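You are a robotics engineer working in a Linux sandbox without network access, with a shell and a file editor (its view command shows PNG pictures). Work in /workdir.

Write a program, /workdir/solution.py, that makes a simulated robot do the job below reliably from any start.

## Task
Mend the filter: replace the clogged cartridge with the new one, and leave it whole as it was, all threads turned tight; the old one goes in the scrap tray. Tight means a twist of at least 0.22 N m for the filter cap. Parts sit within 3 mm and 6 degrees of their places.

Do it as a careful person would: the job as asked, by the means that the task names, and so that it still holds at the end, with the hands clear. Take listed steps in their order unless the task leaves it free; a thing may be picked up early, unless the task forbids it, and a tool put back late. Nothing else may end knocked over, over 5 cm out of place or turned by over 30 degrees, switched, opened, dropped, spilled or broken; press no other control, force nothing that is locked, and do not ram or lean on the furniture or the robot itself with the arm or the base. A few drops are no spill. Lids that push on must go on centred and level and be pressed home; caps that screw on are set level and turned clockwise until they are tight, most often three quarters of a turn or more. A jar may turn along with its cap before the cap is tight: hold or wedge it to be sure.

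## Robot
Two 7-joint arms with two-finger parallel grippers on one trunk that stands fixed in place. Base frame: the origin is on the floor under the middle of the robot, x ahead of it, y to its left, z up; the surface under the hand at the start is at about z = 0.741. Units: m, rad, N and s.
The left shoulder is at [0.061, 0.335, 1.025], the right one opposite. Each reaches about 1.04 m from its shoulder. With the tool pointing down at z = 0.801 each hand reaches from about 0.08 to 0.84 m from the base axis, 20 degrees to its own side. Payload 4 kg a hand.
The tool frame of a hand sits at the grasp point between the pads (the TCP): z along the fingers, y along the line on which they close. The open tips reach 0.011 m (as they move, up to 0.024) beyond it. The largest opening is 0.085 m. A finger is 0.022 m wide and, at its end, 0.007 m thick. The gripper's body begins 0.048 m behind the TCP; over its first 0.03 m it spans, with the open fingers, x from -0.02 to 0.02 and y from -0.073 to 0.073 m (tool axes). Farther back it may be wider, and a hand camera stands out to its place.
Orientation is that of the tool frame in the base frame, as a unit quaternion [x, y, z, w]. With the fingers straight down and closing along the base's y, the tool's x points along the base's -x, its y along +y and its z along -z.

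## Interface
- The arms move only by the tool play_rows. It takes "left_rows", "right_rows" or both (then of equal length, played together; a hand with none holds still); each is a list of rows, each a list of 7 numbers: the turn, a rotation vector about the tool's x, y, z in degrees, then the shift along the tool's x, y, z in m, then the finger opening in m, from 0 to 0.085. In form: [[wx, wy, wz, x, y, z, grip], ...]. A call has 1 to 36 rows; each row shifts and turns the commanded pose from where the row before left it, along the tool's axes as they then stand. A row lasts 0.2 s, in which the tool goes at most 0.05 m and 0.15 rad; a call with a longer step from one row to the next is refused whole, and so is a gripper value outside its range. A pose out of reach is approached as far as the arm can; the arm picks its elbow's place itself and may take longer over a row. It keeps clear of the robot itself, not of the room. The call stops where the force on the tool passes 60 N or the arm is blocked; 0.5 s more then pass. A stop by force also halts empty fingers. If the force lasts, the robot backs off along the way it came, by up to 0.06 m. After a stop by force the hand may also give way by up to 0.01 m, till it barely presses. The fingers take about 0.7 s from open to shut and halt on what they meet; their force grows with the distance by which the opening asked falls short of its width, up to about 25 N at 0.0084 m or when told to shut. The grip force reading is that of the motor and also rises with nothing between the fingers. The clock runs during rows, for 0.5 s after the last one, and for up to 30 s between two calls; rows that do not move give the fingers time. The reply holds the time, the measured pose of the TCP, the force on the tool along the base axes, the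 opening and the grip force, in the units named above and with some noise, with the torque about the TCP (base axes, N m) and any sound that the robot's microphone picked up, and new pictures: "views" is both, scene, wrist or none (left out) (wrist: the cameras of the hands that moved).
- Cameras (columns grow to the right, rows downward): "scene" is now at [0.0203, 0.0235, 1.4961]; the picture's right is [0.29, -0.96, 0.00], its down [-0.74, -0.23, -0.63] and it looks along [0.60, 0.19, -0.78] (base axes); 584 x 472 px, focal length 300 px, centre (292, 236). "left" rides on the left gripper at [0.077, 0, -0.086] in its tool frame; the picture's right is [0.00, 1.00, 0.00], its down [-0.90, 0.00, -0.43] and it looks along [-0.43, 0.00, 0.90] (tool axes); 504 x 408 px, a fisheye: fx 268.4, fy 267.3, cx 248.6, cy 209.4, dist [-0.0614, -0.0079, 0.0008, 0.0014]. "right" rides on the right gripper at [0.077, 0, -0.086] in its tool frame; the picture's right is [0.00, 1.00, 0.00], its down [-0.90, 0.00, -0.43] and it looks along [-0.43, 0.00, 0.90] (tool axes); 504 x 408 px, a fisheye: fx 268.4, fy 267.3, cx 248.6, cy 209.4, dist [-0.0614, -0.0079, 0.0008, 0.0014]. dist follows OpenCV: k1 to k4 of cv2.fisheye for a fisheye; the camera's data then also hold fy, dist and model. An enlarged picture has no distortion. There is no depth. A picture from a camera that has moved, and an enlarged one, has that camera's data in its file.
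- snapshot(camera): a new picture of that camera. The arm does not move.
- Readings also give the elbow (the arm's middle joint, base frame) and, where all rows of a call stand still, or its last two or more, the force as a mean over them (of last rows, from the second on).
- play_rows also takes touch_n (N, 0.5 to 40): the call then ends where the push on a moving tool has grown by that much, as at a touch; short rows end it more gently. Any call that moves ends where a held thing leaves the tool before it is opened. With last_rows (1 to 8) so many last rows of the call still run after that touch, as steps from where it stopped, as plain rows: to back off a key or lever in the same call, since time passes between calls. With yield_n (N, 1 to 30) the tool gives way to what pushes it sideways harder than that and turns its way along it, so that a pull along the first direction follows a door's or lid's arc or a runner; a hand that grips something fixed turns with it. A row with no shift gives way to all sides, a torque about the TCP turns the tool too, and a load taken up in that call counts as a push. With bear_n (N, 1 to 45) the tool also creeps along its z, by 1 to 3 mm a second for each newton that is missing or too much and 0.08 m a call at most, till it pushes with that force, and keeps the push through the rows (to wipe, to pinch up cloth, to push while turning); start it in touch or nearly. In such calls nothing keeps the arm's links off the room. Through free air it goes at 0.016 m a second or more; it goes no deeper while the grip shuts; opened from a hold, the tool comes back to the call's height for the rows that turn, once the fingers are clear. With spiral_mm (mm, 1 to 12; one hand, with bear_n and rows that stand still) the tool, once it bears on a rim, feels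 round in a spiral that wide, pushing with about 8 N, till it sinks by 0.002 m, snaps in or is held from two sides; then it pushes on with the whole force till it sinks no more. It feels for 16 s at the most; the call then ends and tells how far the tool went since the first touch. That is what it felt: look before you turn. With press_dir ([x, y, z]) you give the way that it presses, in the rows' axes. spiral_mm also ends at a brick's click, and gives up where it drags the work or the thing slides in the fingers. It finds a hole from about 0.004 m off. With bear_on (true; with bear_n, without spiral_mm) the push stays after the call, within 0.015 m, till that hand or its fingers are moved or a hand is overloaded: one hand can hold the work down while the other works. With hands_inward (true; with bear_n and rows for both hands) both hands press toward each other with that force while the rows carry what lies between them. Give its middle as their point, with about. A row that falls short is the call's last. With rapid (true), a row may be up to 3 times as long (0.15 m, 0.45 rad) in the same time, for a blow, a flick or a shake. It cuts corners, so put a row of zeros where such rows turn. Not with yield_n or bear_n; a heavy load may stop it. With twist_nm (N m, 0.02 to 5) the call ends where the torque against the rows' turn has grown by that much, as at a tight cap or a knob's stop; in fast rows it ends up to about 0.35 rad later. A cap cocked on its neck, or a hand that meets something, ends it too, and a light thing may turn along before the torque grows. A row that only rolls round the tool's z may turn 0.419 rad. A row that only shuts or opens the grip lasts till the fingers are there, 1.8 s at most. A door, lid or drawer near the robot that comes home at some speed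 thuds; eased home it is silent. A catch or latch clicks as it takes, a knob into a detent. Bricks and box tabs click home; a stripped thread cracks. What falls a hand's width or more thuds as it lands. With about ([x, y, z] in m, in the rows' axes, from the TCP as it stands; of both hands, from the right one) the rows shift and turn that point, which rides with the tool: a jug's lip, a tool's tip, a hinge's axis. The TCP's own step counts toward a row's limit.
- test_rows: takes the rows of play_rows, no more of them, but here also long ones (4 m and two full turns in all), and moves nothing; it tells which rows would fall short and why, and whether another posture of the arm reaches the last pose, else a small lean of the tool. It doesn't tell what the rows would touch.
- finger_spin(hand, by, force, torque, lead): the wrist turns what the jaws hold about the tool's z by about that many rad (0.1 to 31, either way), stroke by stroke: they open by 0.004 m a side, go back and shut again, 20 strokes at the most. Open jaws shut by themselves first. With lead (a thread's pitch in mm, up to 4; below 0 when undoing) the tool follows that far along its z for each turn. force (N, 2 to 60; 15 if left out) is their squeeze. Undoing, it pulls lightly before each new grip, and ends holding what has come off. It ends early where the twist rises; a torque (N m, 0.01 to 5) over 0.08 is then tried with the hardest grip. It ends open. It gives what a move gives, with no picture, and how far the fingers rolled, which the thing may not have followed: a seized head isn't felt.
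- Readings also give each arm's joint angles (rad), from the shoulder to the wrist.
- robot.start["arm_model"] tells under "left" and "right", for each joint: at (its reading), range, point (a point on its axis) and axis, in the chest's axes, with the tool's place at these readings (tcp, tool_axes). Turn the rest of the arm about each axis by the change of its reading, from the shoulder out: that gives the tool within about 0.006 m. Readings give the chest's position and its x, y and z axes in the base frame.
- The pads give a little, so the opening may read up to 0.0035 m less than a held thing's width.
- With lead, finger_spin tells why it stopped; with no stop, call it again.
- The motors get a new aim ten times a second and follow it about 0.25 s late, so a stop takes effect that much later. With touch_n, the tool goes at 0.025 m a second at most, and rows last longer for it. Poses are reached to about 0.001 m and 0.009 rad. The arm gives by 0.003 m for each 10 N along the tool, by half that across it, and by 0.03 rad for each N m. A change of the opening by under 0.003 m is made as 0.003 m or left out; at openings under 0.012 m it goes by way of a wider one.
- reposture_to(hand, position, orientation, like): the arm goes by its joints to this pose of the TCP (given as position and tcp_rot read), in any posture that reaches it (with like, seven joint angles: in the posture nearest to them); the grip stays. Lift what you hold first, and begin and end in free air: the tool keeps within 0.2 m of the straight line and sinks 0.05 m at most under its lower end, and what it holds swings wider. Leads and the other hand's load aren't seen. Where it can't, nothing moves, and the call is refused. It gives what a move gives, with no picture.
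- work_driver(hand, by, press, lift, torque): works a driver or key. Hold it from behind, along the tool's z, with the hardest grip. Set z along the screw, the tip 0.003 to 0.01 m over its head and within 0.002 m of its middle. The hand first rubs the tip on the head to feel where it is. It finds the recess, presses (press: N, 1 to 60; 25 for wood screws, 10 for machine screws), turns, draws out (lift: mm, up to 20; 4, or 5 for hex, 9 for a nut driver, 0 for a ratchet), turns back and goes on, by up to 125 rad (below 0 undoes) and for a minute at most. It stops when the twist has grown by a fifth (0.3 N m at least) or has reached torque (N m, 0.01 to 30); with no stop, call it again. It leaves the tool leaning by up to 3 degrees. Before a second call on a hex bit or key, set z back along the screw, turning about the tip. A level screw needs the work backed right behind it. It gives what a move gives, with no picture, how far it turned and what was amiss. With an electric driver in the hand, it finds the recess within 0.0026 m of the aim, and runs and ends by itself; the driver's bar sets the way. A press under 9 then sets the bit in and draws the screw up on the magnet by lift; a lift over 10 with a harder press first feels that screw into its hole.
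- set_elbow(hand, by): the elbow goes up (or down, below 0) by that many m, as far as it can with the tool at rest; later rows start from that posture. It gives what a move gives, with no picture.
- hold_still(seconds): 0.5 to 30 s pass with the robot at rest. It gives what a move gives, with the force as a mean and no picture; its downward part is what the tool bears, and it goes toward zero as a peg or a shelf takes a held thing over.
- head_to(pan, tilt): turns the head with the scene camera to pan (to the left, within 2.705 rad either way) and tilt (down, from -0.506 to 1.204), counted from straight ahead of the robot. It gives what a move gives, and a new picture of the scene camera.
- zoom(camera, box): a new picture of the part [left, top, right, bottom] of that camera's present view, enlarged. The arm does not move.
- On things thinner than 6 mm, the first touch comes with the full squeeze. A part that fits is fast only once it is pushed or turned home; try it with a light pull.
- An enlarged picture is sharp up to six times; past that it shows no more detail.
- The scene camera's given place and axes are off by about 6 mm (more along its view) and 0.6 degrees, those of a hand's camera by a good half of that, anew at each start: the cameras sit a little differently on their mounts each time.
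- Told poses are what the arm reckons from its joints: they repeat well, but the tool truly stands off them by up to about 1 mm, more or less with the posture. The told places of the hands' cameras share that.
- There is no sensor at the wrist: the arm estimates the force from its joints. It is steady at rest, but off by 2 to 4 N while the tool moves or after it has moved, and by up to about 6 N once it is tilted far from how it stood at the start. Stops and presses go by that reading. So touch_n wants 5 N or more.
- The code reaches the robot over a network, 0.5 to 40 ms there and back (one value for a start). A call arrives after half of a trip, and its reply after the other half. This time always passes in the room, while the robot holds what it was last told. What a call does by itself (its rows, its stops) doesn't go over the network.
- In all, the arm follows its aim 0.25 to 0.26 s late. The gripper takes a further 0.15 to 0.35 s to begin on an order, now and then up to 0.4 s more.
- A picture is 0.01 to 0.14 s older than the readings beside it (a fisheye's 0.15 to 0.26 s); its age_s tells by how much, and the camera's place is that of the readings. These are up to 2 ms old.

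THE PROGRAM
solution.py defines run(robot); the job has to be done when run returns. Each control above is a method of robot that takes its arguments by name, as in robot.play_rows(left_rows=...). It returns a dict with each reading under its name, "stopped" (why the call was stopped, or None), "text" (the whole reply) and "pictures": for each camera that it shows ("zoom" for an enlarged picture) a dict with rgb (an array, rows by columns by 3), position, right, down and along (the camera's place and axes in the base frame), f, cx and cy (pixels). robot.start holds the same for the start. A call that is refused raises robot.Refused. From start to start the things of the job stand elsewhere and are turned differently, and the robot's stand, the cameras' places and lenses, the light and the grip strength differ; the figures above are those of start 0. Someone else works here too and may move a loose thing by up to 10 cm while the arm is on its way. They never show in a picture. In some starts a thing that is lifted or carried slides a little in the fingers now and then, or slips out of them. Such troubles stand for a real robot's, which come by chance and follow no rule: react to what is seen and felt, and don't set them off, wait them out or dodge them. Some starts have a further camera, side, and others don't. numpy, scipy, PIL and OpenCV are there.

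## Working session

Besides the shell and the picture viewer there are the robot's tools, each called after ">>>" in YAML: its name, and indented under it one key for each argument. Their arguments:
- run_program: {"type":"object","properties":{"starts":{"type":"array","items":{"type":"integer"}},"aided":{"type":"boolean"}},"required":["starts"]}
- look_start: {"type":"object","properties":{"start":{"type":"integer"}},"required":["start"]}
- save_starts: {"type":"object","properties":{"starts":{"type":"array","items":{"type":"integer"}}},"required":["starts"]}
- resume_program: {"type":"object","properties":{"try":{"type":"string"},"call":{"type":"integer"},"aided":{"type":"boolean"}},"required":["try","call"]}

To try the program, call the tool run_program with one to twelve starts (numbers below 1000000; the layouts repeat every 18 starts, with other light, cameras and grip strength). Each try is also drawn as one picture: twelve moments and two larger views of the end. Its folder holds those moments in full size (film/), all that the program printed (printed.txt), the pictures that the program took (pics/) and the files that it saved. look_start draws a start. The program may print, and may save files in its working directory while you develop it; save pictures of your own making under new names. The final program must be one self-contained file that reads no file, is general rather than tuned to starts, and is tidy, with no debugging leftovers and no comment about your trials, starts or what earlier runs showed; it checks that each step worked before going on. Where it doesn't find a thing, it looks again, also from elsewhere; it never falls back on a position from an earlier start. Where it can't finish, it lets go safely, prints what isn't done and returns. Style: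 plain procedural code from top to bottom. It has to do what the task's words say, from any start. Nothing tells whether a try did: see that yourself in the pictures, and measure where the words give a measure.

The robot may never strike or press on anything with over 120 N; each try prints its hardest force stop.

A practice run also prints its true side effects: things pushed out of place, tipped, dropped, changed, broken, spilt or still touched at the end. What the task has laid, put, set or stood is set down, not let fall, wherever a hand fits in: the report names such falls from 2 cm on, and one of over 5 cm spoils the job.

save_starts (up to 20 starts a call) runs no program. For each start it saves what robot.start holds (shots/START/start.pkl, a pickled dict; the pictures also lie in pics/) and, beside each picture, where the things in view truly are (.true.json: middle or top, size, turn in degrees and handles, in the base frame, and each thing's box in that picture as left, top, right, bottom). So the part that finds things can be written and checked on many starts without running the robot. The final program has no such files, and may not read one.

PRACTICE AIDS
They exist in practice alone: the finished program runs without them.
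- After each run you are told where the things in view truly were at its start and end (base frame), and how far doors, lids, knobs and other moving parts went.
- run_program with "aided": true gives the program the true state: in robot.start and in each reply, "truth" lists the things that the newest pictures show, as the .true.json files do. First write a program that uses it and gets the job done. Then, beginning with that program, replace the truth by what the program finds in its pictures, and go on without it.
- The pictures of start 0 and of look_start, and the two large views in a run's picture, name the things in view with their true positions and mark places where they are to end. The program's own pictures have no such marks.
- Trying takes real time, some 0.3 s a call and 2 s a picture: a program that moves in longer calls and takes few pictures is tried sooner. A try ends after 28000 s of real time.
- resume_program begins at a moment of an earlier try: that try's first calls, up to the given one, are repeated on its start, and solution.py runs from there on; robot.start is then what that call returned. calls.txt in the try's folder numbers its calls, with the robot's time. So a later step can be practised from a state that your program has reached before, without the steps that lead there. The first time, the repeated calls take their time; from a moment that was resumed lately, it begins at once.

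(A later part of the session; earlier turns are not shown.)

```bash
cd /workdir/dev && ls && cat mk.sh && cat hooks.py && cat p3.py
```

```text
base.py
cal.pkl
data.py
e1.py
e2.py
e20.py
e21.py
e22.py
e23.py
e24.py
e25.py
e26.py
e3.py
e4.py
e5.py
e6.py
e7.py
ed.py
ev.py
h_drop.py
h_hold.py
h_probe.py
h_probe2.py
h_x.py
hooks.py
mk.sh
p1.py
p2.py
p3.py
rings.pkl
sc.py
sc2.py
seg.sh
sol.py
sol_old.py
t1.py
t10.py
t11.py
t12.py
t13.py
t14.py
t2.py
t20.py
t21.py
t22.py
t3.py
t4.py
t5.py
t6.py
t7.py
t8.py
t9.py
un.py
v1.py
yaw.py
#!/bin/bash
# usage: mk.sh [extra files]  -> solution.py with hooks ; mk.sh clean -> final
cd /workdir/dev
cat p1.py p2.py p3.py > sol.py
if [ "$1" = clean ]; then cp sol.py ../solution.py; else cat sol.py hooks.py "$@" > ../solution.py; fi
python -m py_compile ../solution.py && wc -l ../solution.py


# ======== development hooks ========
import builtins as _b, pickle as _pk, traceback as _tb, time as _time
_LOG = open('log.txt', 'w'); _DATA = []; _H = dict(truth=None, s=None, depth=0, n=0, tag=[], T={})
_SHORT = {'filter cap': 'cap', 'filter bowl': 'bowl', 'clogged cartridge': 'old', 'new cartridge': 'new', 'scrap tray': 'tray', 'filter body': 'body'}
def _log(*a): _b.print('  ' * _H['depth'] + ' '.join(map(str, a)), file=_LOG, flush=True)
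_SAID = set()
def print(*a):
    m = ' '.join(map(str, a)).replace('Trying again: ', '')[:70]; _log('PRINT', *a)
    if m not in _SAID: _b.print('[%d]' % _H['n'], m); _SAID.add(m)
def _f(x):
    if isinstance(x, SimpleNamespace): return getattr(x, 'name', None) or ('rect%s%s' % (_f(x.centre), _f(x.half)) if hasattr(x, 'half') else '.')
    if isinstance(x, np.ndarray): return str(np.round(x, 4).tolist()) if x.size < 10 else '..'
    if isinstance(x, (list, tuple)): return '(' + ','.join(_f(i) for i in x[:6]) + ')'
    if isinstance(x, (float, np.floating)): return '%.4g' % x
    return str(x)[:30]
_LAST = {}
def _truth(commit=False):
    out = []
    for n, t in _H['T'].items():
        now = np.array([*t['centre'], t['tilt'] / 1000, t['yaw'] / 3000])
        if n in _SHORT and (n not in _LAST or np.abs(_LAST[n] - now).max() > 0.0009):
            out.append('%s%s t%s y%.0f' % (_SHORT[n], t['centre'], t['tilt'], t['yaw']))
            if commit: _LAST[n] = now
    return ' '.join(out)
class _Robot:
    def __init__(self, r): self.r = r; self.start = r.start; self.Refused = r.Refused
    def __getattr__(self, k):
        def call(**kw):
            _H['n'] += 1
            r = getattr(self.r, k)(**kw); s = _H['s']; h = getattr(s, 'hand', 'left')
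            if r.get('truth') and r.get('pictures'):
                _H['truth'] = r['truth']; _H['T'] = {t['name']: t for t in r['truth'] if 'centre' in t and 'tilt' in t}
                if k != 'zoom' and _truth(): _log('   TRUE', _truth(True))
            if k == 'test_rows':
                if 'every row' not in r['text']: _log('   test:', r['text'][:200].replace('\n', ' '))
            elif h + '_position' in r and k != 'zoom':
                x = [l[:110] for l in r['text'].split('\n') if not l.startswith(('left', 'right', 'chest', 'head', 'time')) and 'asked' not in l]
                _log('  #%d t%.1f' % (_H['n'], r['time_s']), r[h + '_position'], 'F', r[h + '_wrist_force'], 'Tz', r[h + '_torque'][2], 'w', r[h + '_grip_width'], 'STOP' if r['stopped'] else '', ('>> ' + str(x)) if x else '')
            for name, p in (r.get('pictures') or {}).items():
                if KEEP:
                    c = dict(p); c['rgb'] = cv2.imencode('.png', c['rgb'])[1]
                    _DATA.append(dict(tag='/'.join(_H['tag']), n=_H['n'], kind=name, cam=c, truth=r.get('truth'), state=_pk.loads(_pk.dumps({a: getattr(s, a, None) for a in ('mount_error', 'balance', 'board', 'plate', 'seat', 'tray', 'parts')}))))
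            return r
        return call
def _wrap(name):
    fn = globals()[name]
    def w(*a, **k):
        if a and hasattr(a[0], 'robot'): _H['s'] = a[0]
        args = ' '.join(_f(x) for x in a if not hasattr(x, 'robot'))
        _log('>', name, args[:70]); _H['depth'] += 1; _H['tag'].append(name + ''.join(':' + x.name.split()[0] for x in a if hasattr(x, 'rings')))
        try:
            if name in BEFORE: BEFORE[name](*a)
            r = fn(*a, **k)
        finally: _H['depth'] -= 1; _H['tag'].pop()
        parts = [x for x in a if hasattr(x, 'rings') and x.centre is not None]
        if r is not None or name.startswith(('locate', 'fit', 'put')): _log('<', name, '=', _f(r), *[x.name + _f(x.centre) + _f(np.round(x.axis, 2)) for x in parts])
        if name == 'gauge_filter': _log('< gauge', _f(a[0].seat.centre), _f(a[0].mount_error), _f(np.array(a[0].balance,float)))
        return r
    globals()[name] = w
KEEP = True; BEFORE = {}
for _n in 'spot_filter find_filter gauge_filter map_board find_rectangle guess_poses set_aside scrap install close_filter fit_on pick put lower choose locate locate_seat fit_upright end_match inspect_all_round fit_any_pose keep_scrapped drag_clear unscrew screw_on feels_tight calm_down touch_cap turn_cap lifts_off'.split():
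    if _n in globals(): _wrap(_n)
_run = run
def run(robot):
    try: _run(_Robot(robot))
    except Exception: _b.print(_tb.format_exc()[-120:]); _log(_tb.format_exc())
    finally:
        _b.print('calls', _H['n'], 'time', _H['s'].reply['time_s'], 'hand', _H['s'].hand, 'cpu %.0f' % _time.process_time())
        if KEEP: _pk.dump(_DATA, open('data.pkl', 'wb'))

# ---------------------------------------------------------------- room to work

def gaps(s, points, part):
    """The distance from each point to the nearest thing on the board, other than this part."""
    height = points[:, 2] - s.board
    tray = outside(np.abs((points - s.tray.centre) @ s.tray.axes[:, :2]) - s.tray.half)
    ahead = (points - s.plate.centre) @ s.plate.axes[:, 0]
    distances = [filter_gap(s, points, BODY_BOXES + [ROD_BOX]),
                 outside(np.stack([np.abs(tray) - 0.003, height - TRAY_RIM], -1)),
                 0.9 * (s.plate.half[0] - ahead) + 0.4 * height]
    for other in s.parts:
        if other is not part and other.centre is not None:
            along = (points - other.centre) @ other.axis
            across = np.linalg.norm(np.cross(points - other.centre, other.axis), axis=-1)
            distances.append(outside(np.stack([across - other.radius, np.abs(along) - other.length / 2], -1)))
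    return np.min(distances, 0)


def opening_for(part):
    return 2 * part.radius + 0.02


def hand_gap(s, part, place, heading, tilt):
    """The room round the hand, taken as a set of balls, when it is opened for this part."""
    half = opening_for(part) / 2
    finger = [(0.006, half + 0.004, 0.012, 0.006), (-0.006, half + 0.004, 0.012, 0.006),
              (0, half + 0.006, -0.008, 0.011), (0, half + 0.012, -0.03, 0.015), (0, 0.052, -0.062, 0.021)]
    balls = np.array(finger + [(x, -y, z, radius) for x, y, z, radius in finger]
                     + [(0, 0, -0.075, 0.027), (0, 0, -0.125, 0.045), (0, 0, -0.19, 0.048), (0, 0, -0.26, 0.048),
                        (0.08, 0, -0.1, 0.028)])
    points = place + balls[:, :3] @ tool_axes(heading, tilt).T
    return (gaps(s, points, part) - balls[:, 3]).min()


def awkwardness(s, part, place, heading, tilt):
    """A cost for a rolled wrist and a cramped hand; infinite where the arm could not lift the part."""
    roll = abs(roll_of(s, place, heading))
    if roll >= 150 or place[2] + headroom(s, place, heading, tilt) < s.board + ROD_TIP + part.length:
        return np.inf
    return roll / 10 + (max(0.008 - hand_gap(s, part, place, heading, tilt), 0) * 2000) ** 2


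def choose(s, part, options):
    """Of (cost, place, heading, tilt), the cheapest pose that leaves the hand room and is in reach."""
    ranked = [(cost + awkwardness(s, part, *option) + s.random.uniform(0, min(4 * s.doubt, 12)), option)
              for cost, *option in options]
    for cost, option in sorted(ranked, key=lambda entry: entry[0])[:60]:
        if cost < np.inf and can_reach(s, *option):
            return option
    raise Trouble(f"the hand finds no way to handle the {part.name}")


def free_spots(s, part):
    """Places on the board with room all round, the best first."""
    local = grid(0.2, 0.01).reshape(-1, 3)
    spots = s.plate.centre + local @ s.plate.axes.T
    margin = (s.plate.half - np.abs(local[:, :2])).min(1)
    merit = (np.minimum(gaps(s, spots + UP * 0.015, part), 0.08) + 0.6 * np.minimum(margin, 0.08)
             - 0.1 * np.linalg.norm(spots - s.seat.centre, axis=1) - 0.05 * np.linalg.norm(spots - s.shoulder, axis=1))
    merit[(margin < 0.04) | (np.linalg.norm((spots - s.shoulder) * FLAT, axis=1) < 0.32)] = -1
    for _ in range(3):
        best = spots[merit.argmax()]
        merit[np.linalg.norm(spots - best, axis=1) < 0.05] = -1
        yield best


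# ---------------------------------------------------------------- handling parts

def slant_in_hand(part, axis, heading, tilt):
    """The tilt of the tool at which a part that is gripped this way stands upright."""
    x, _, z = axis @ tool_axes(heading, tilt)
    slant = np.degrees(np.arctan2(x, -z))
    return (slant + 90) % 180 - 90 if part.reversible else slant


def can_stand(slant):
    return -38 < slant < 58


def note_load(s, part):
    """Check that the fingers have the part, and note how it sits between them."""
    if abs(reading(s, "grip_width") - 2 * part.radius) > 0.005:
        part.centre = None
        raise Trouble(f"the fingers did not get hold of the {part.name}")
    here, heading, tilt, _ = pose(s)
    s.offset = (part.centre - here) @ tool_axes(heading, tilt) * [1, 0, 1]
    s.slant = slant_in_hand(part, part.axis, heading, tilt)
    s.load = part


def grips(s, part):
    """Ways to close the fingers across a part, each with a cost."""
    if abs(part.axis[2]) > 0.98:
        headings = outward(s, part.centre) + np.arange(-120, 121, 15)
    else:
        headings = bearing(part.axis) + np.array([0, 180])
    ground = max(part.centre[2] - half_height(part, part.axis), s.board - 0.001)
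    for heading, tilt, aside, shallow in product(headings, range(-35, 56, 5), (0, -0.007, 0.007), (False, True)):
        _, across, fingers = tool_axes(heading, tilt).T
        along = np.sign(part.axis @ fingers) if shallow else part.axis @ fingers
        place = part.centre - part.axis * part.grip_height * along - fingers * part.grip_depth + across * aside
        place[2] = max(place[2], ground + 0.002 - 0.021 * fingers[2] + 0.011 * np.hypot(*fingers[:2]))
        slant = slant_in_hand(part, part.axis, heading, tilt)
        if can_stand(slant) or can_stand(slant - 90 * np.sign(slant)):
            cost = abs(slant - 15) + 20 * (not can_stand(slant)) + 2000 * abs(aside) + 20 * shallow
            yield cost, place + UP * 0.008 * shallow, heading, tilt


def drag_clear(s, part):
    """Draw a part that leaves the fingers no room toward open space, between the fingertips."""
    here, heading, tilt, _ = pose(s)
    line = part.centre + part.axis * np.linspace(-0.3, 0.3, 5)[:, None] * part.length

    def room(way):
        return (gaps(s, line + way / 2, part).min() + gaps(s, line + way, part).min()
                - 0.2 * np.linalg.norm(part.centre + way - s.plate.centre))

    way = max(circle(16) * 0.03, key=room)
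    set_fingers(s, 0)
    part.centre = None
    move(s, here + way, heading, tilt, 0.005, touch_n=10)


def pick(s, part):
    """Find a part and close the fingers across it."""
    locate(s, part)
    place, heading, tilt = choose(s, part, grips(s, part))
    crest = part.centre[2] + half_height(part, part.axis)
    s.opening = opening_for(part)
    travel(s, place + UP * 0.055, heading, tilt)
    if move(s, place, heading, tilt, 0.005, touch_n=7):
        shift(s, 0.003)
        if reading(s, "position")[2] > place[2] + 0.007:
            if reading(s, "position")[2] < crest + 0.019:
                drag_clear(s, part)
            raise Trouble(f"the hand met something on its way to the {part.name}")
    set_fingers(s, 0)
    if reading(s, "grip_width") > 2 * part.radius + 0.0015 and crest < s.board + 0.065:
        set_fingers(s, opening_for(part))
        move(s, place * FLAT + UP * (crest + 0.012), heading, tilt, 0.005)
        drag_clear(s, part)
        raise Trouble(f"the fingers had more than the {part.name} between them")
    note_load(s, part)


def lower(s, place, heading, tilt):
    """Lower the hand until something bears it; return how far above the place that is."""
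    for _ in range(6):
        if not move(s, place - UP * 0.03, heading, tilt, 0.003, touch_n=6):
            break
        touched = reading(s, "position")[2]
        shift(s, -0.002)
        pressed = reading(s, "position")[2]
        if touched - pressed < 0.001:
            shift(s, 0.0025)
            return pressed - place[2]
    return reading(s, "position")[2] - place[2]


def let_go(s):
    part, s.load = s.load, None
    here, heading, tilt, _ = pose(s)
    part.centre = here + tool_axes(heading, tilt) @ s.offset
    part.axis = UP if abs(tilt - s.slant) < 10 else -tool_axes(heading, tilt - s.slant)[:, 2]
    set_fingers(s, opening_for(part))
    rise(s)


def put(s, spots, entry=0.0):
    """Set the load down on one of the spots, upright if the grip allows; entry is the height of what it must pass."""
    part = s.load
    upright = can_stand(s.slant)
    tilt = s.slant if upright else s.slant - 90 * np.sign(s.slant)
    options = []
    for rank, spot in enumerate(spots):
        centre = spot + UP * (part.length / 2 if upright else part.radius)
        for roll in range(-135, 136, 15) if upright else (-105, -90, -75, 75, 90, 105):
            heading = outward(s, spot) + roll
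            place = centre - tool_axes(heading, tilt) @ s.offset
            next_grip = 0 if upright else min(awkwardness(s, part, place, heading, -35), 100)
            options.append((10 * rank + 2 * next_grip, place, heading, tilt))
    rise(s)
    place, heading, tilt = choose(s, part, options)
    travel(s, place + UP * min(entry + LONGEST_SLIDE, headroom(s, place, heading, tilt)), heading, tilt)
    if not -0.027 < lower(s, place, heading, tilt) < LONGEST_SLIDE:
        raise Trouble(f"the {part.name} does not go down in its place")
    let_go(s)


def pick_upright(s, part):
    """Pick a part up from above; if it has fallen over or leaves no room for that, first stand it on a free spot."""
    for _ in range(5):
        pick(s, part)
        if part.axis is UP and -3 < s.slant < 33:
            return
        put(s, free_spots(s, part))
    raise Trouble(f"the {part.name} does not stand upright")


def calm_down(s, trouble):
    """After a step that has not worked, set down what is held and get the hand clear."""
    print("Trying again:", trouble)
    s.doubt += 1
    wait(s, 8)
    if s.load:
        put(s, free_spots(s, s.load))
    set_fingers(s, s.opening or min(reading(s, "grip_width") + 0.012, 0.085))
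    rise(s)
    take_posture(s)


def persist(s, step, *arguments):
    """Do a step, and again if it has not worked."""
    s.doubt = 0
    failure = None
    for _ in range(10):
        try:
            if failure:
                calm_down(s, failure)
            return step(s, *arguments)
        except (Trouble, s.robot.Refused) as trouble:
            failure = trouble
    raise Trouble(str(failure))


# ---------------------------------------------------------------- the cap's thread

def grip_cap(s, roll):
    """Close the fingers on the cap, upright on the filter's axis, with the wrist rolled that far."""
    place = s.seat.centre + UP * (CAP_TOP - SEAT + 0.0025)
    heading = outward(s, place) + roll
    here, present, _, _ = pose(s)
    set_fingers(s, 0.074)
    if np.linalg.norm(here - place) < 0.01:
        play(s, [[0, 0, (roll_of(s, here, present) - roll) / 10, 0, 0, 0]] * 10)
        move(s, place, heading, 0)
    else:
        travel(s, place + UP * 0.024, heading, 0)
        if move(s, place, heading, 0, 0.005, touch_n=8):
            raise Trouble("the hand met something on its way to the cap")
    set_fingers(s, 0)
    if abs(reading(s, "grip_width") - 2 * s.cap.radius) > 0.004:
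        raise Trouble("the fingers did not get hold of the cap")


def thread_rows(angle, step):
    """Rows that turn the cap clockwise by an angle and follow its thread."""
    angles = np.linspace(0, angle, int(np.ceil(abs(angle) / step)) + 1)
    return [[0, 0, turn, 0, 0, lead] for turn, lead in zip(np.diff(angles), np.diff(np.round(angles / 360 * PITCH, 4)))]


def turn_cap(s, angle, step, limit):
    """Turn the cap clockwise by an angle; tell whether the twist reached the limit before that."""
    growth = max(limit - np.sign(angle) * reading(s, "torque")[2], 0.1)
    return play(s, thread_rows(angle, step), twist_nm=float(growth))


def lifts_off(s):
    """Pull lightly on the cap; tell whether it comes up without the filter hanging on it."""
    height = reading(s, "position")[2]
    shift(s, 0.0036)
    if reading(s, "position")[2] - height < 0.0006:
        return False
    shift(s, 0.007, 0.002)
    if reading(s, "wrist_force")[2] > -7:
        return True
    shift(s, -0.0106, 0.002)
    return False


def unscrew(s):
    """Turn the cap back until it lifts off, and keep hold of it. A stroke ends where the cap binds."""
    locate(s, s.cap)
    s.seat.centre = s.cap.centre * FLAT + UP * (s.board + SEAT)
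    for _ in range(20):
        grip_cap(s, -90)
        turn_cap(s, -180, 10, 1.8 * TIGHT_NM)
        if lifts_off(s):
            s.cap.centre = reading(s, "position") + UP * (THREAD_LENGTH - 0.0025 - s.cap.length / 2)
            s.screwed = False
            note_load(s, s.cap)
            return
    raise Trouble("the cap does not come off")


def feels_tight(s):
    """Turn on in small steps; tell whether the twist gets far above tight, or stays above it as the pads slip."""
    twists = []
    for _ in range(14):
        play(s, thread_rows(2, 2))
        twists.append(reading(s, "torque")[2])
        if sum(twists[-2:]) / 2 > 2 * TIGHT_NM or sum(twists[-7:]) / 7 > 1.4 * TIGHT_NM:
            return True
    return False


def screw_on(s):
    """Turn the cap clockwise, half a turn at a time, until it is tight."""
    for _ in range(16):
        grip_cap(s, 90)
        if turn_cap(s, 180, 5, 1.5 * TIGHT_NM) and feels_tight(s):
            set_fingers(s, 0.074)
            return
    raise Trouble("the cap does not get tight")


def touch_cap(s, top):
    """Feel the height of the cap's top with the shut fingers."""
    heading = pose(s)[1]
    move(s, top + UP * min(0.033, headroom(s, top, heading, 0)), heading, 0)
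    set_fingers(s, 0)
    height = lower(s, top + UP * FINGER_TIP, heading, 0)
    shift(s, 0.008)
    if abs(height) > 0.02:
        raise Trouble("the fingers did not find the cap")
    return top[2] + height


# ---------------------------------------------------------------- the steps of the job

def clear_view(s):
    """Move both hands out to their sides."""
    for s.hand, side in (("left", 1), ("right", -1)):
        s.shoulder = np.array([0.06, 0.33 * side, 1.025])
        here, heading, tilt, _ = pose(s)
        count = 10
        step = (np.array([0.33, 0.48 * side, 1.08]) - here) @ tool_axes(heading, tilt) / count
        play(s, [[0, 0, 0, *step]] * count)


def find_filter(s):
    """Find the closed filter, choose the hand that is nearer to it and take the board's grey as neutral."""
    for s.pan in (0.0, 0.4, -0.4):
        for top in spot_filter(s):
            if s.seat.centre is None:
                s.hand, side = ("left", 1) if top[1] > -0.03 else ("right", -1)
                s.shoulder = np.array([0.06, 0.33 * side, 1.025])
                take_posture(s)
            s.seat.centre = top - UP * (CAP_TOP - SEAT)
            view = survey(s, top, [(0, 0)])[0]
            ground = top - UP * CAP_TOP + np.array([circle(90) * radius for radius in (0.1, 0.12, 0.14)])
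            colours = sample(cv2.blur(view.rgb + np.float32(1), (5, 5)), project(view, ground)) + 1e-3
            s.balance = np.median(colours.mean(2, keepdims=True) / colours, (0, 1))
            try:
                top = fit_cap_top(hand_view(s, zoom(s, s.hand, view, top, 0.065)), top)
            except Trouble:
                continue
            if abs(top[2] - s.board - CAP_TOP) < 0.035:
                return gauge_filter(s, top)
    raise Trouble("the filter is nowhere to be seen")


def gauge_filter(s, top):
    """View the cap from four sides and touch it: that gives its axis, the board's height and the camera's mounting."""
    heading = outward(s, top)
    views = []
    for height, roll, tilt in ((0.1, 0, 20), (0.03, 90, 0), (0.03, 0, 0), (0.03, -90, 0)):
        move(s, top + UP * min(height, headroom(s, top, heading, tilt)), heading + roll, tilt)
        views.append(remount(look_closely(s, top - UP * 0.005, 0.05), -s.mount_error))
    hulls = [cap_hull(view, top) for view in views]
    level = touch_cap(s, top)

    def misfit(x):
        return np.concatenate([hull_misfit(remount(view, x), hull, np.array([x[6], x[7], level]))
                               for view, hull in zip(views, hulls)] + [x[:3] * 200, x[3:6] * 100])

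    fit = least_squares(misfit, [0] * 6 + [*top[:2]], loss="soft_l1", f_scale=0.3, x_scale=1e-3)
    if np.abs(fit.fun).mean() > 0.4:
        raise Trouble("the views of the cap do not agree")
    s.mount_error = fit.x[:6]
    s.board = level - CAP_TOP
    s.seat.centre = np.array([*fit.x[6:], s.board + SEAT])
    for part in (s.old, s.bowl, s.cap):
        part.centre = on_filter(s, part)


def map_board(s):
    """Find the work board, the scrap tray and the new cartridge."""
    locate_tray(s)
    views = survey(s, s.seat.centre, [(-0.04, -0.08), (-0.1, 0.05), (0.0, 0.14)])
    s.plate = find_rectangle(views, GREY, s.seat.centre - UP * SEAT, BOARD_SIZE)
    if not s.plate:
        raise Trouble("the work board is nowhere to be seen")
    guesses = guess_poses(s, views, s.new, min(0.03 * s.doubt, 0.12))
    if not guesses:
        raise Trouble("the new cartridge is nowhere to be seen")
    s.new.centre = guesses[0][0] * FLAT + UP * (s.board + s.new.length / 2)


def set_aside(s, part):
    """Stand a part on a free spot of the board."""
    for _ in range(4):
        if part is s.cap and s.screwed:
            unscrew(s)
        else:
            pick(s, part)
        put(s, free_spots(s, part))
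        if part.axis is UP:
            return
    raise Trouble(f"the {part.name} does not stand upright")


def in_tray(s, part):
    """Whether a part stands or lies on the tray's floor."""
    locate(s, part)
    locate_tray(s)
    inside = np.abs((part.centre - s.tray.centre) @ s.tray.axes) < [*(s.tray.half - 0.015), 0.018]
    return inside.all() and (part.axis is UP or part.axis[2] < 0.1)


def scrap(s, part):
    pick_upright(s, part)
    locate_tray(s)
    put(s, [s.tray.centre + UP * (TRAY_FLOOR - TRAY_RIM)], TRAY_RIM)
    if not in_tray(s, part):
        raise Trouble(f"the {part.name} is not in the tray")


def keep_scrapped(s, part):
    if s.doubt or not in_tray(s, part):
        scrap(s, part)


def install(s, part):
    """Lower a part over the filter's rod and see that it sits home."""
    if s.doubt or part is s.new:
        locate_seat(s)
    pick_upright(s, part)
    put(s, [s.seat.centre + UP * part.foot], ROD_TIP - SEAT - part.foot)
    part.centre = on_filter(s, part)
    if not (inspect_upright(s, part) if part is s.cap else fit_upright(s, locate_seat(s), part)):
        raise Trouble(f"the {part.name} is not on the filter")
    if (np.abs(part.centre - on_filter(s, part)) > [0.0025, 0.0025, 0.004]).any():
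        raise Trouble(f"the {part.name} does not sit home")


def close_filter(s):
    if s.doubt:
        locate(s, s.cap)
        if s.cap.centre[2] > s.seat.centre[2] + s.bowl.length:
            set_aside(s, s.cap)
    install(s, s.cap)
    s.screwed = True
    screw_on(s)
    top = s.seat.centre + UP * (CAP_TOP - SEAT)
    if abs(touch_cap(s, top) - top[2]) > 0.0015:
        raise Trouble("the cap is tight but not home")


def stand_clear(s):
    """Set down whatever is still held where the hand is, and take the hand away."""
    if s.load:
        here, heading, tilt, _ = pose(s)
        lower(s, here * FLAT + UP * (s.board + 0.04), heading, tilt)
        let_go(s)
    set_fingers(s, 0.08)
    rise(s)
    take_posture(s)


def run(robot):
    s = SimpleNamespace(robot=robot, reply=robot.start, opening=0.085, load=None, screwed=True, board=0.75,
                        mount_error=np.zeros(6), balance=1.0, tray=None, random=np.random.default_rng(0))
    make_parts(s)
    steps = [("clear the view", clear_view), ("find the filter", find_filter), ("find the other things", map_board),
             ("take the cap off", set_aside, s.cap), ("take the bowl off", set_aside, s.bowl),
             ("put the clogged cartridge in the tray", scrap, s.old), ("put the new cartridge in", install, s.new),
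             ("put the bowl back", install, s.bowl), ("screw the cap tight", close_filter),
             ("see that the clogged cartridge is still in the tray", keep_scrapped, s.old)]
    try:
        while steps:
            persist(s, *steps[0][1:])
            steps.pop(0)
        print("The filter is mended.")
    except Trouble as trouble:
        print(f"Stopped because {trouble}. Not done:", ", ".join(step[0] for step in steps))
    try:
        persist(s, stand_clear)
    except Trouble as trouble:
        print(f"The hand is not clear because {trouble}.")
```

```bash
cd /workdir/dev && cat p1.py
```

```text
"""Replace the clogged cartridge of a filter.

One arm unscrews the cap, sets cap and bowl aside, stands the clogged cartridge
in the scrap tray, puts the new cartridge and the bowl on the seat and screws
the cap tight. Every part is a cylinder that is found by its outline and tint.
Lengths are in m, angles in degrees.
"""
from itertools import product
from types import SimpleNamespace

import cv2
import numpy as np
from scipy.optimize import least_squares
from scipy.spatial.transform import Rotation

UP = np.array([0.0, 0.0, 1.0])
FLAT = np.array([1.0, 1.0, 0.0])

BOARD_SIZE, TRAY_SIZE = (0.33, 0.416), (0.094, 0.114)

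# Heights above the work board.
TRAY_FLOOR, TRAY_RIM = 0.004, 0.03
SEAT, ROD_TIP, CAP_TOP = 0.04, 0.135, 0.1445

# Half depth, half width and height of the filter's foot, block and pipe stubs, and of its rod.
BODY_BOXES = [(0.05, 0.062, 0.005), (0.036, 0.046, 0.046), (0.015, 0.07, 0.036)]
ROD_BOX = (0.005, 0.005, ROD_TIP)

ARM_REACH, WRIST_TO_TCP, FINGER_TIP = 0.733, 0.3095, 0.0234
LONGEST_SLIDE = 0.036

PITCH = 0.0015
THREAD_LENGTH = 0.0057
TIGHT_NM = 0.22

# Tints: ranges of blueness and greenness, both counted from the grey of the board.
BLUE = (0.25, 2.0, -0.25, 0.15)
GLASS = (0.025, 0.3, -0.01, 0.12)
BROWN = (-1.5, -0.3, -0.2, 0.09)
WHITE = (-0.3, -0.04, -0.04, 0.05)
BRASS = (-3.0, -0.5, 0.12, 1.0)
RED = (-3.0, -0.45, -1.5, -0.17)
GREY = (-0.05, 0.05, -0.03, 0.03)


class Trouble(Exception):
    """A step has not worked."""


def make_part(name, radius, length, rings, tint, **more):
    """Describe a part. A ring is (height above the middle, radius, the end it faces or 0)."""
    return SimpleNamespace(**{
        "name": name, "radius": radius, "length": length, "rings": rings, "tint": tint,
        "wall": (-length / 2, length / 2), "clear": False, "reversible": True,
        "grip_height": length / 2 - 0.015, "grip_depth": 0.0, "foot": 0.0, "centre": None, "axis": UP, **more})


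def make_parts(s):
    cartridge = [(0.038 * end, radius, end) for end in (1, -1) for radius in (0.02, 0.0066)]
    bowl = [(0.042 * end, radius, end) for end in (1, -1) for radius in (0.0278, 0.025)]
    underside = [(-0.007, 0.028, -1), (-0.01, 0.0244, -1), (-0.0122, 0.021, -1)] + 3 * [(-0.0075, 0.0052, -1)]
    seat = [(0.0, 0.024, 1), (0.0, 0.0288, 1), (0.006, 0.0305, 1)] + 4 * [(ROD_TIP - SEAT, 0.004, 1)]
    s.old = make_part("clogged cartridge", 0.02, 0.076, cartridge, BROWN)
    s.new = make_part("new cartridge", 0.02, 0.076, cartridge, WHITE)
    s.bowl = make_part("bowl", 0.028, 0.084, bowl, GLASS, clear=True)
    s.cap = make_part("cap", 0.0285, 0.0255, [(0.0127, 0.0272, 1)] + underside, BLUE,
                      wall=(-0.0067, 0.0104), reversible=False, grip_height=0.003, grip_depth=0.009,
                      foot=CAP_TOP + THREAD_LENGTH - SEAT - 0.0255)
    s.seat = make_part("filter seat", 0.036, 0.0, seat, BRASS)
    s.parts = [s.cap, s.bowl, s.old, s.new]


# ---------------------------------------------------------------- pictures

def unit(vectors):
    return vectors / (np.linalg.norm(vectors, axis=-1, keepdims=True) + 1e-12)


def circle(count):
    angles = np.linspace(0, 2 * np.pi, count, endpoint=False)
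    return np.stack([np.cos(angles), np.sin(angles), 0 * angles], -1)


def grid(reach, step):
    steps = np.arange(-reach, reach, step)
    return np.dstack([*np.meshgrid(steps, steps), np.zeros((len(steps),) * 2)])


def make_view(picture, balance=1.0):
    """Hold a picture as blueness, greenness and brightness, with its camera."""
    red, green, blue = cv2.split(np.log(picture["rgb"] * np.float32(balance) + 10))
    return SimpleNamespace(
        rgb=picture["rgb"], image=np.dstack([blue - red, green - (red + blue) / 2, (red + green + blue) / 3]),
        eye=np.array(picture["position"], float),
        axes=np.array([picture["right"], picture["down"], picture["along"]], float).T,
        focal=np.array([picture["f"], picture.get("fy", picture["f"])], float),
        middle=np.array([picture["cx"], picture["cy"]], float),
        fisheye=picture["dist"] if picture.get("model") == "fisheye" else None, edges={})


def remount(view, error):
    """The same view from a camera that is shifted and turned on its mount."""
    return SimpleNamespace(**{**vars(view), "eye": view.eye + view.axes @ error[:3],
                              "axes": view.axes @ Rotation.from_rotvec(error[3:6]).as_matrix()})


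def project(view, points):
    local = (points - view.eye) @ view.axes
    if view.fisheye is None:
        scale = 1 / np.maximum(local[..., 2], 1e-3)
    else:
        off = np.hypot(local[..., 0], local[..., 1]) + 1e-9
        angle = np.minimum(np.arctan2(off, local[..., 2]), 1.6)
        scale = angle * np.polyval([*view.fisheye[::-1], 1], angle ** 2) / off
    return view.middle + view.focal * local[..., :2] * scale[..., None]


def sample(image, pixels):
    return cv2.remap(image, pixels.astype(np.float32), None, cv2.INTER_LINEAR)


def tinted(view, tint):
    """1 where the picture has the tint, else 0."""
    blue, green, bright = cv2.split(cv2.GaussianBlur(view.image, (0, 0), 1.2))
    return ((tint[0] < blue) & (blue < tint[1]) & (tint[2] < green) & (green < tint[3])
            & (bright > 3)).astype(np.float32)


def contours(mask):
    mask = cv2.morphologyEx((mask > 0.5).astype(np.uint8), cv2.MORPH_OPEN, np.ones((3, 3)))
    return cv2.findContours(mask, cv2.RETR_EXTERNAL, cv2.CHAIN_APPROX_NONE)[0]


def edge_field(view, blur):
    """The direction of colour steps as a doubled angle; about 1 long on any clear edge."""
    if blur not in view.edges:
        image = cv2.GaussianBlur(view.image, (0, 0), blur) * np.float32([1.5, 1.5, 1.0]) * blur / 8
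        dx, dy = cv2.Sobel(image, cv2.CV_32F, 1, 0), cv2.Sobel(image, cv2.CV_32F, 0, 1)
        xx, yy, xy = (dx * dx).sum(2), (dy * dy).sum(2), (dx * dy).sum(2)
        size = 2 * round(1.5 * blur) + 1
        peak = cv2.dilate(xx + yy, np.ones((size, size))) + 0.012 ** 2
        view.edges[blur] = np.dstack([(xx - yy) / peak, 2 * xy / peak])
    return view.edges[blur]


def outline(part, centres, axes, eye, count):
    """The edges of a part in many poses, as lines of points, and which pieces are in sight."""
    height = ((eye - centres) * axes).sum(-1, keepdims=True)
    across = eye - centres - height * axes
    distance = np.linalg.norm(across, axis=-1, keepdims=True)
    near = unit(across)
    side = np.cross(axes, near)
    angles = np.linspace(-np.pi, np.pi, count + 1)
    ring = near[:, None] * np.cos(angles)[:, None] + side[:, None] * np.sin(angles)[:, None]
    wall_seen = np.cos(angles[1:] - np.pi / count) * distance > part.radius
    for level, radius, end in part.rings:
        seen = (end * (height - level) > 0) | (wall_seen & (radius > 0.8 * part.radius)) | part.clear
        yield (centres + level * axes)[:, None] + ring * radius / np.cos(np.pi / count), seen
    cosine = np.minimum(part.radius / (distance + 1e-9), 1)
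    wall = centres[:, None] + axes[:, None] * np.linspace(*part.wall, count // 3 + 1)[:, None]
    for sign in (-1, 1):
        outward = near * cosine + sign * side * np.sqrt(1 - cosine ** 2)
        yield wall + part.radius * outward[:, None], cosine < 1


def match(views, part, centres, axes, grain):
    """How well the outline of each pose lies on edges of the pictures, from 0 to about 0.8."""
    found = whole = 0.0
    for view in views:
        scale = view.focal[0] / np.linalg.norm(centres - view.eye, axis=-1)
        field = edge_field(view, max(1.2, round(float(np.median(scale) * grain) * 2) / 2))
        for points, seen in outline(part, centres, axes, view.eye, 18 if grain > 0.001 else 48):
            pixels = project(view, points)
            du, dv = np.moveaxis(np.diff(pixels, axis=1), -1, 0)
            length = np.hypot(du, dv) + 1e-9
            edge = sample(field, (pixels[:, 1:] + pixels[:, :-1]) / 2)
            along = (edge[..., 0] * (dv * dv - du * du) - edge[..., 1] * 2 * du * dv) / length
            found = found + (along * seen).sum(1) / scale
            whole = whole + (length * seen).sum(1) / scale
    return found / (whole + 0.03 * len(views))


def tint_share(views, part, centres, axes):
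    """The share of each pose's surface that has the part's tint."""
    shares = []
    for view in views:
        side = unit(np.cross(axes, view.eye - centres)) * 0.7 * part.radius
        line = centres[:, None] + axes[:, None] * np.linspace(*part.wall, 4)[:, None]
        points = np.concatenate([line + side[:, None], line - side[:, None]], 1)
        shares.append(sample(tinted(view, part.tint), project(view, points)).mean(1))
    return np.mean(shares, 0)


def refine(views, part, centres, axes, shifts, leans, grains):
    """Fit poses to the pictures by ever smaller random steps along the given free directions."""
    random = np.random.default_rng(0)
    centres, axes = np.atleast_2d(centres), np.atleast_2d(axes)
    shifts, leans = np.reshape(shifts, (-1, 3)), np.reshape(leans, (-1, 3))
    count = 60 * (len(shifts) + len(leans)) ** 2
    for grain in np.repeat(grains, 2):
        parent = random.integers(len(centres), size=count)
        shift = random.normal(0, 1.5 * grain, (count, len(shifts))) @ shifts
        lean = random.normal(0, 40 * grain, (count, len(leans))) @ leans
        centres = np.concatenate([centres, centres[parent] + shift])
        axes = np.concatenate([axes, unit(axes[parent] + lean)])
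        scores = match(views, part, centres, axes, grain)
        best = np.argsort(-scores)[:count // 40]
        centres, axes = centres[best], axes[best]
    return centres[0], axes[0], scores.max()
```

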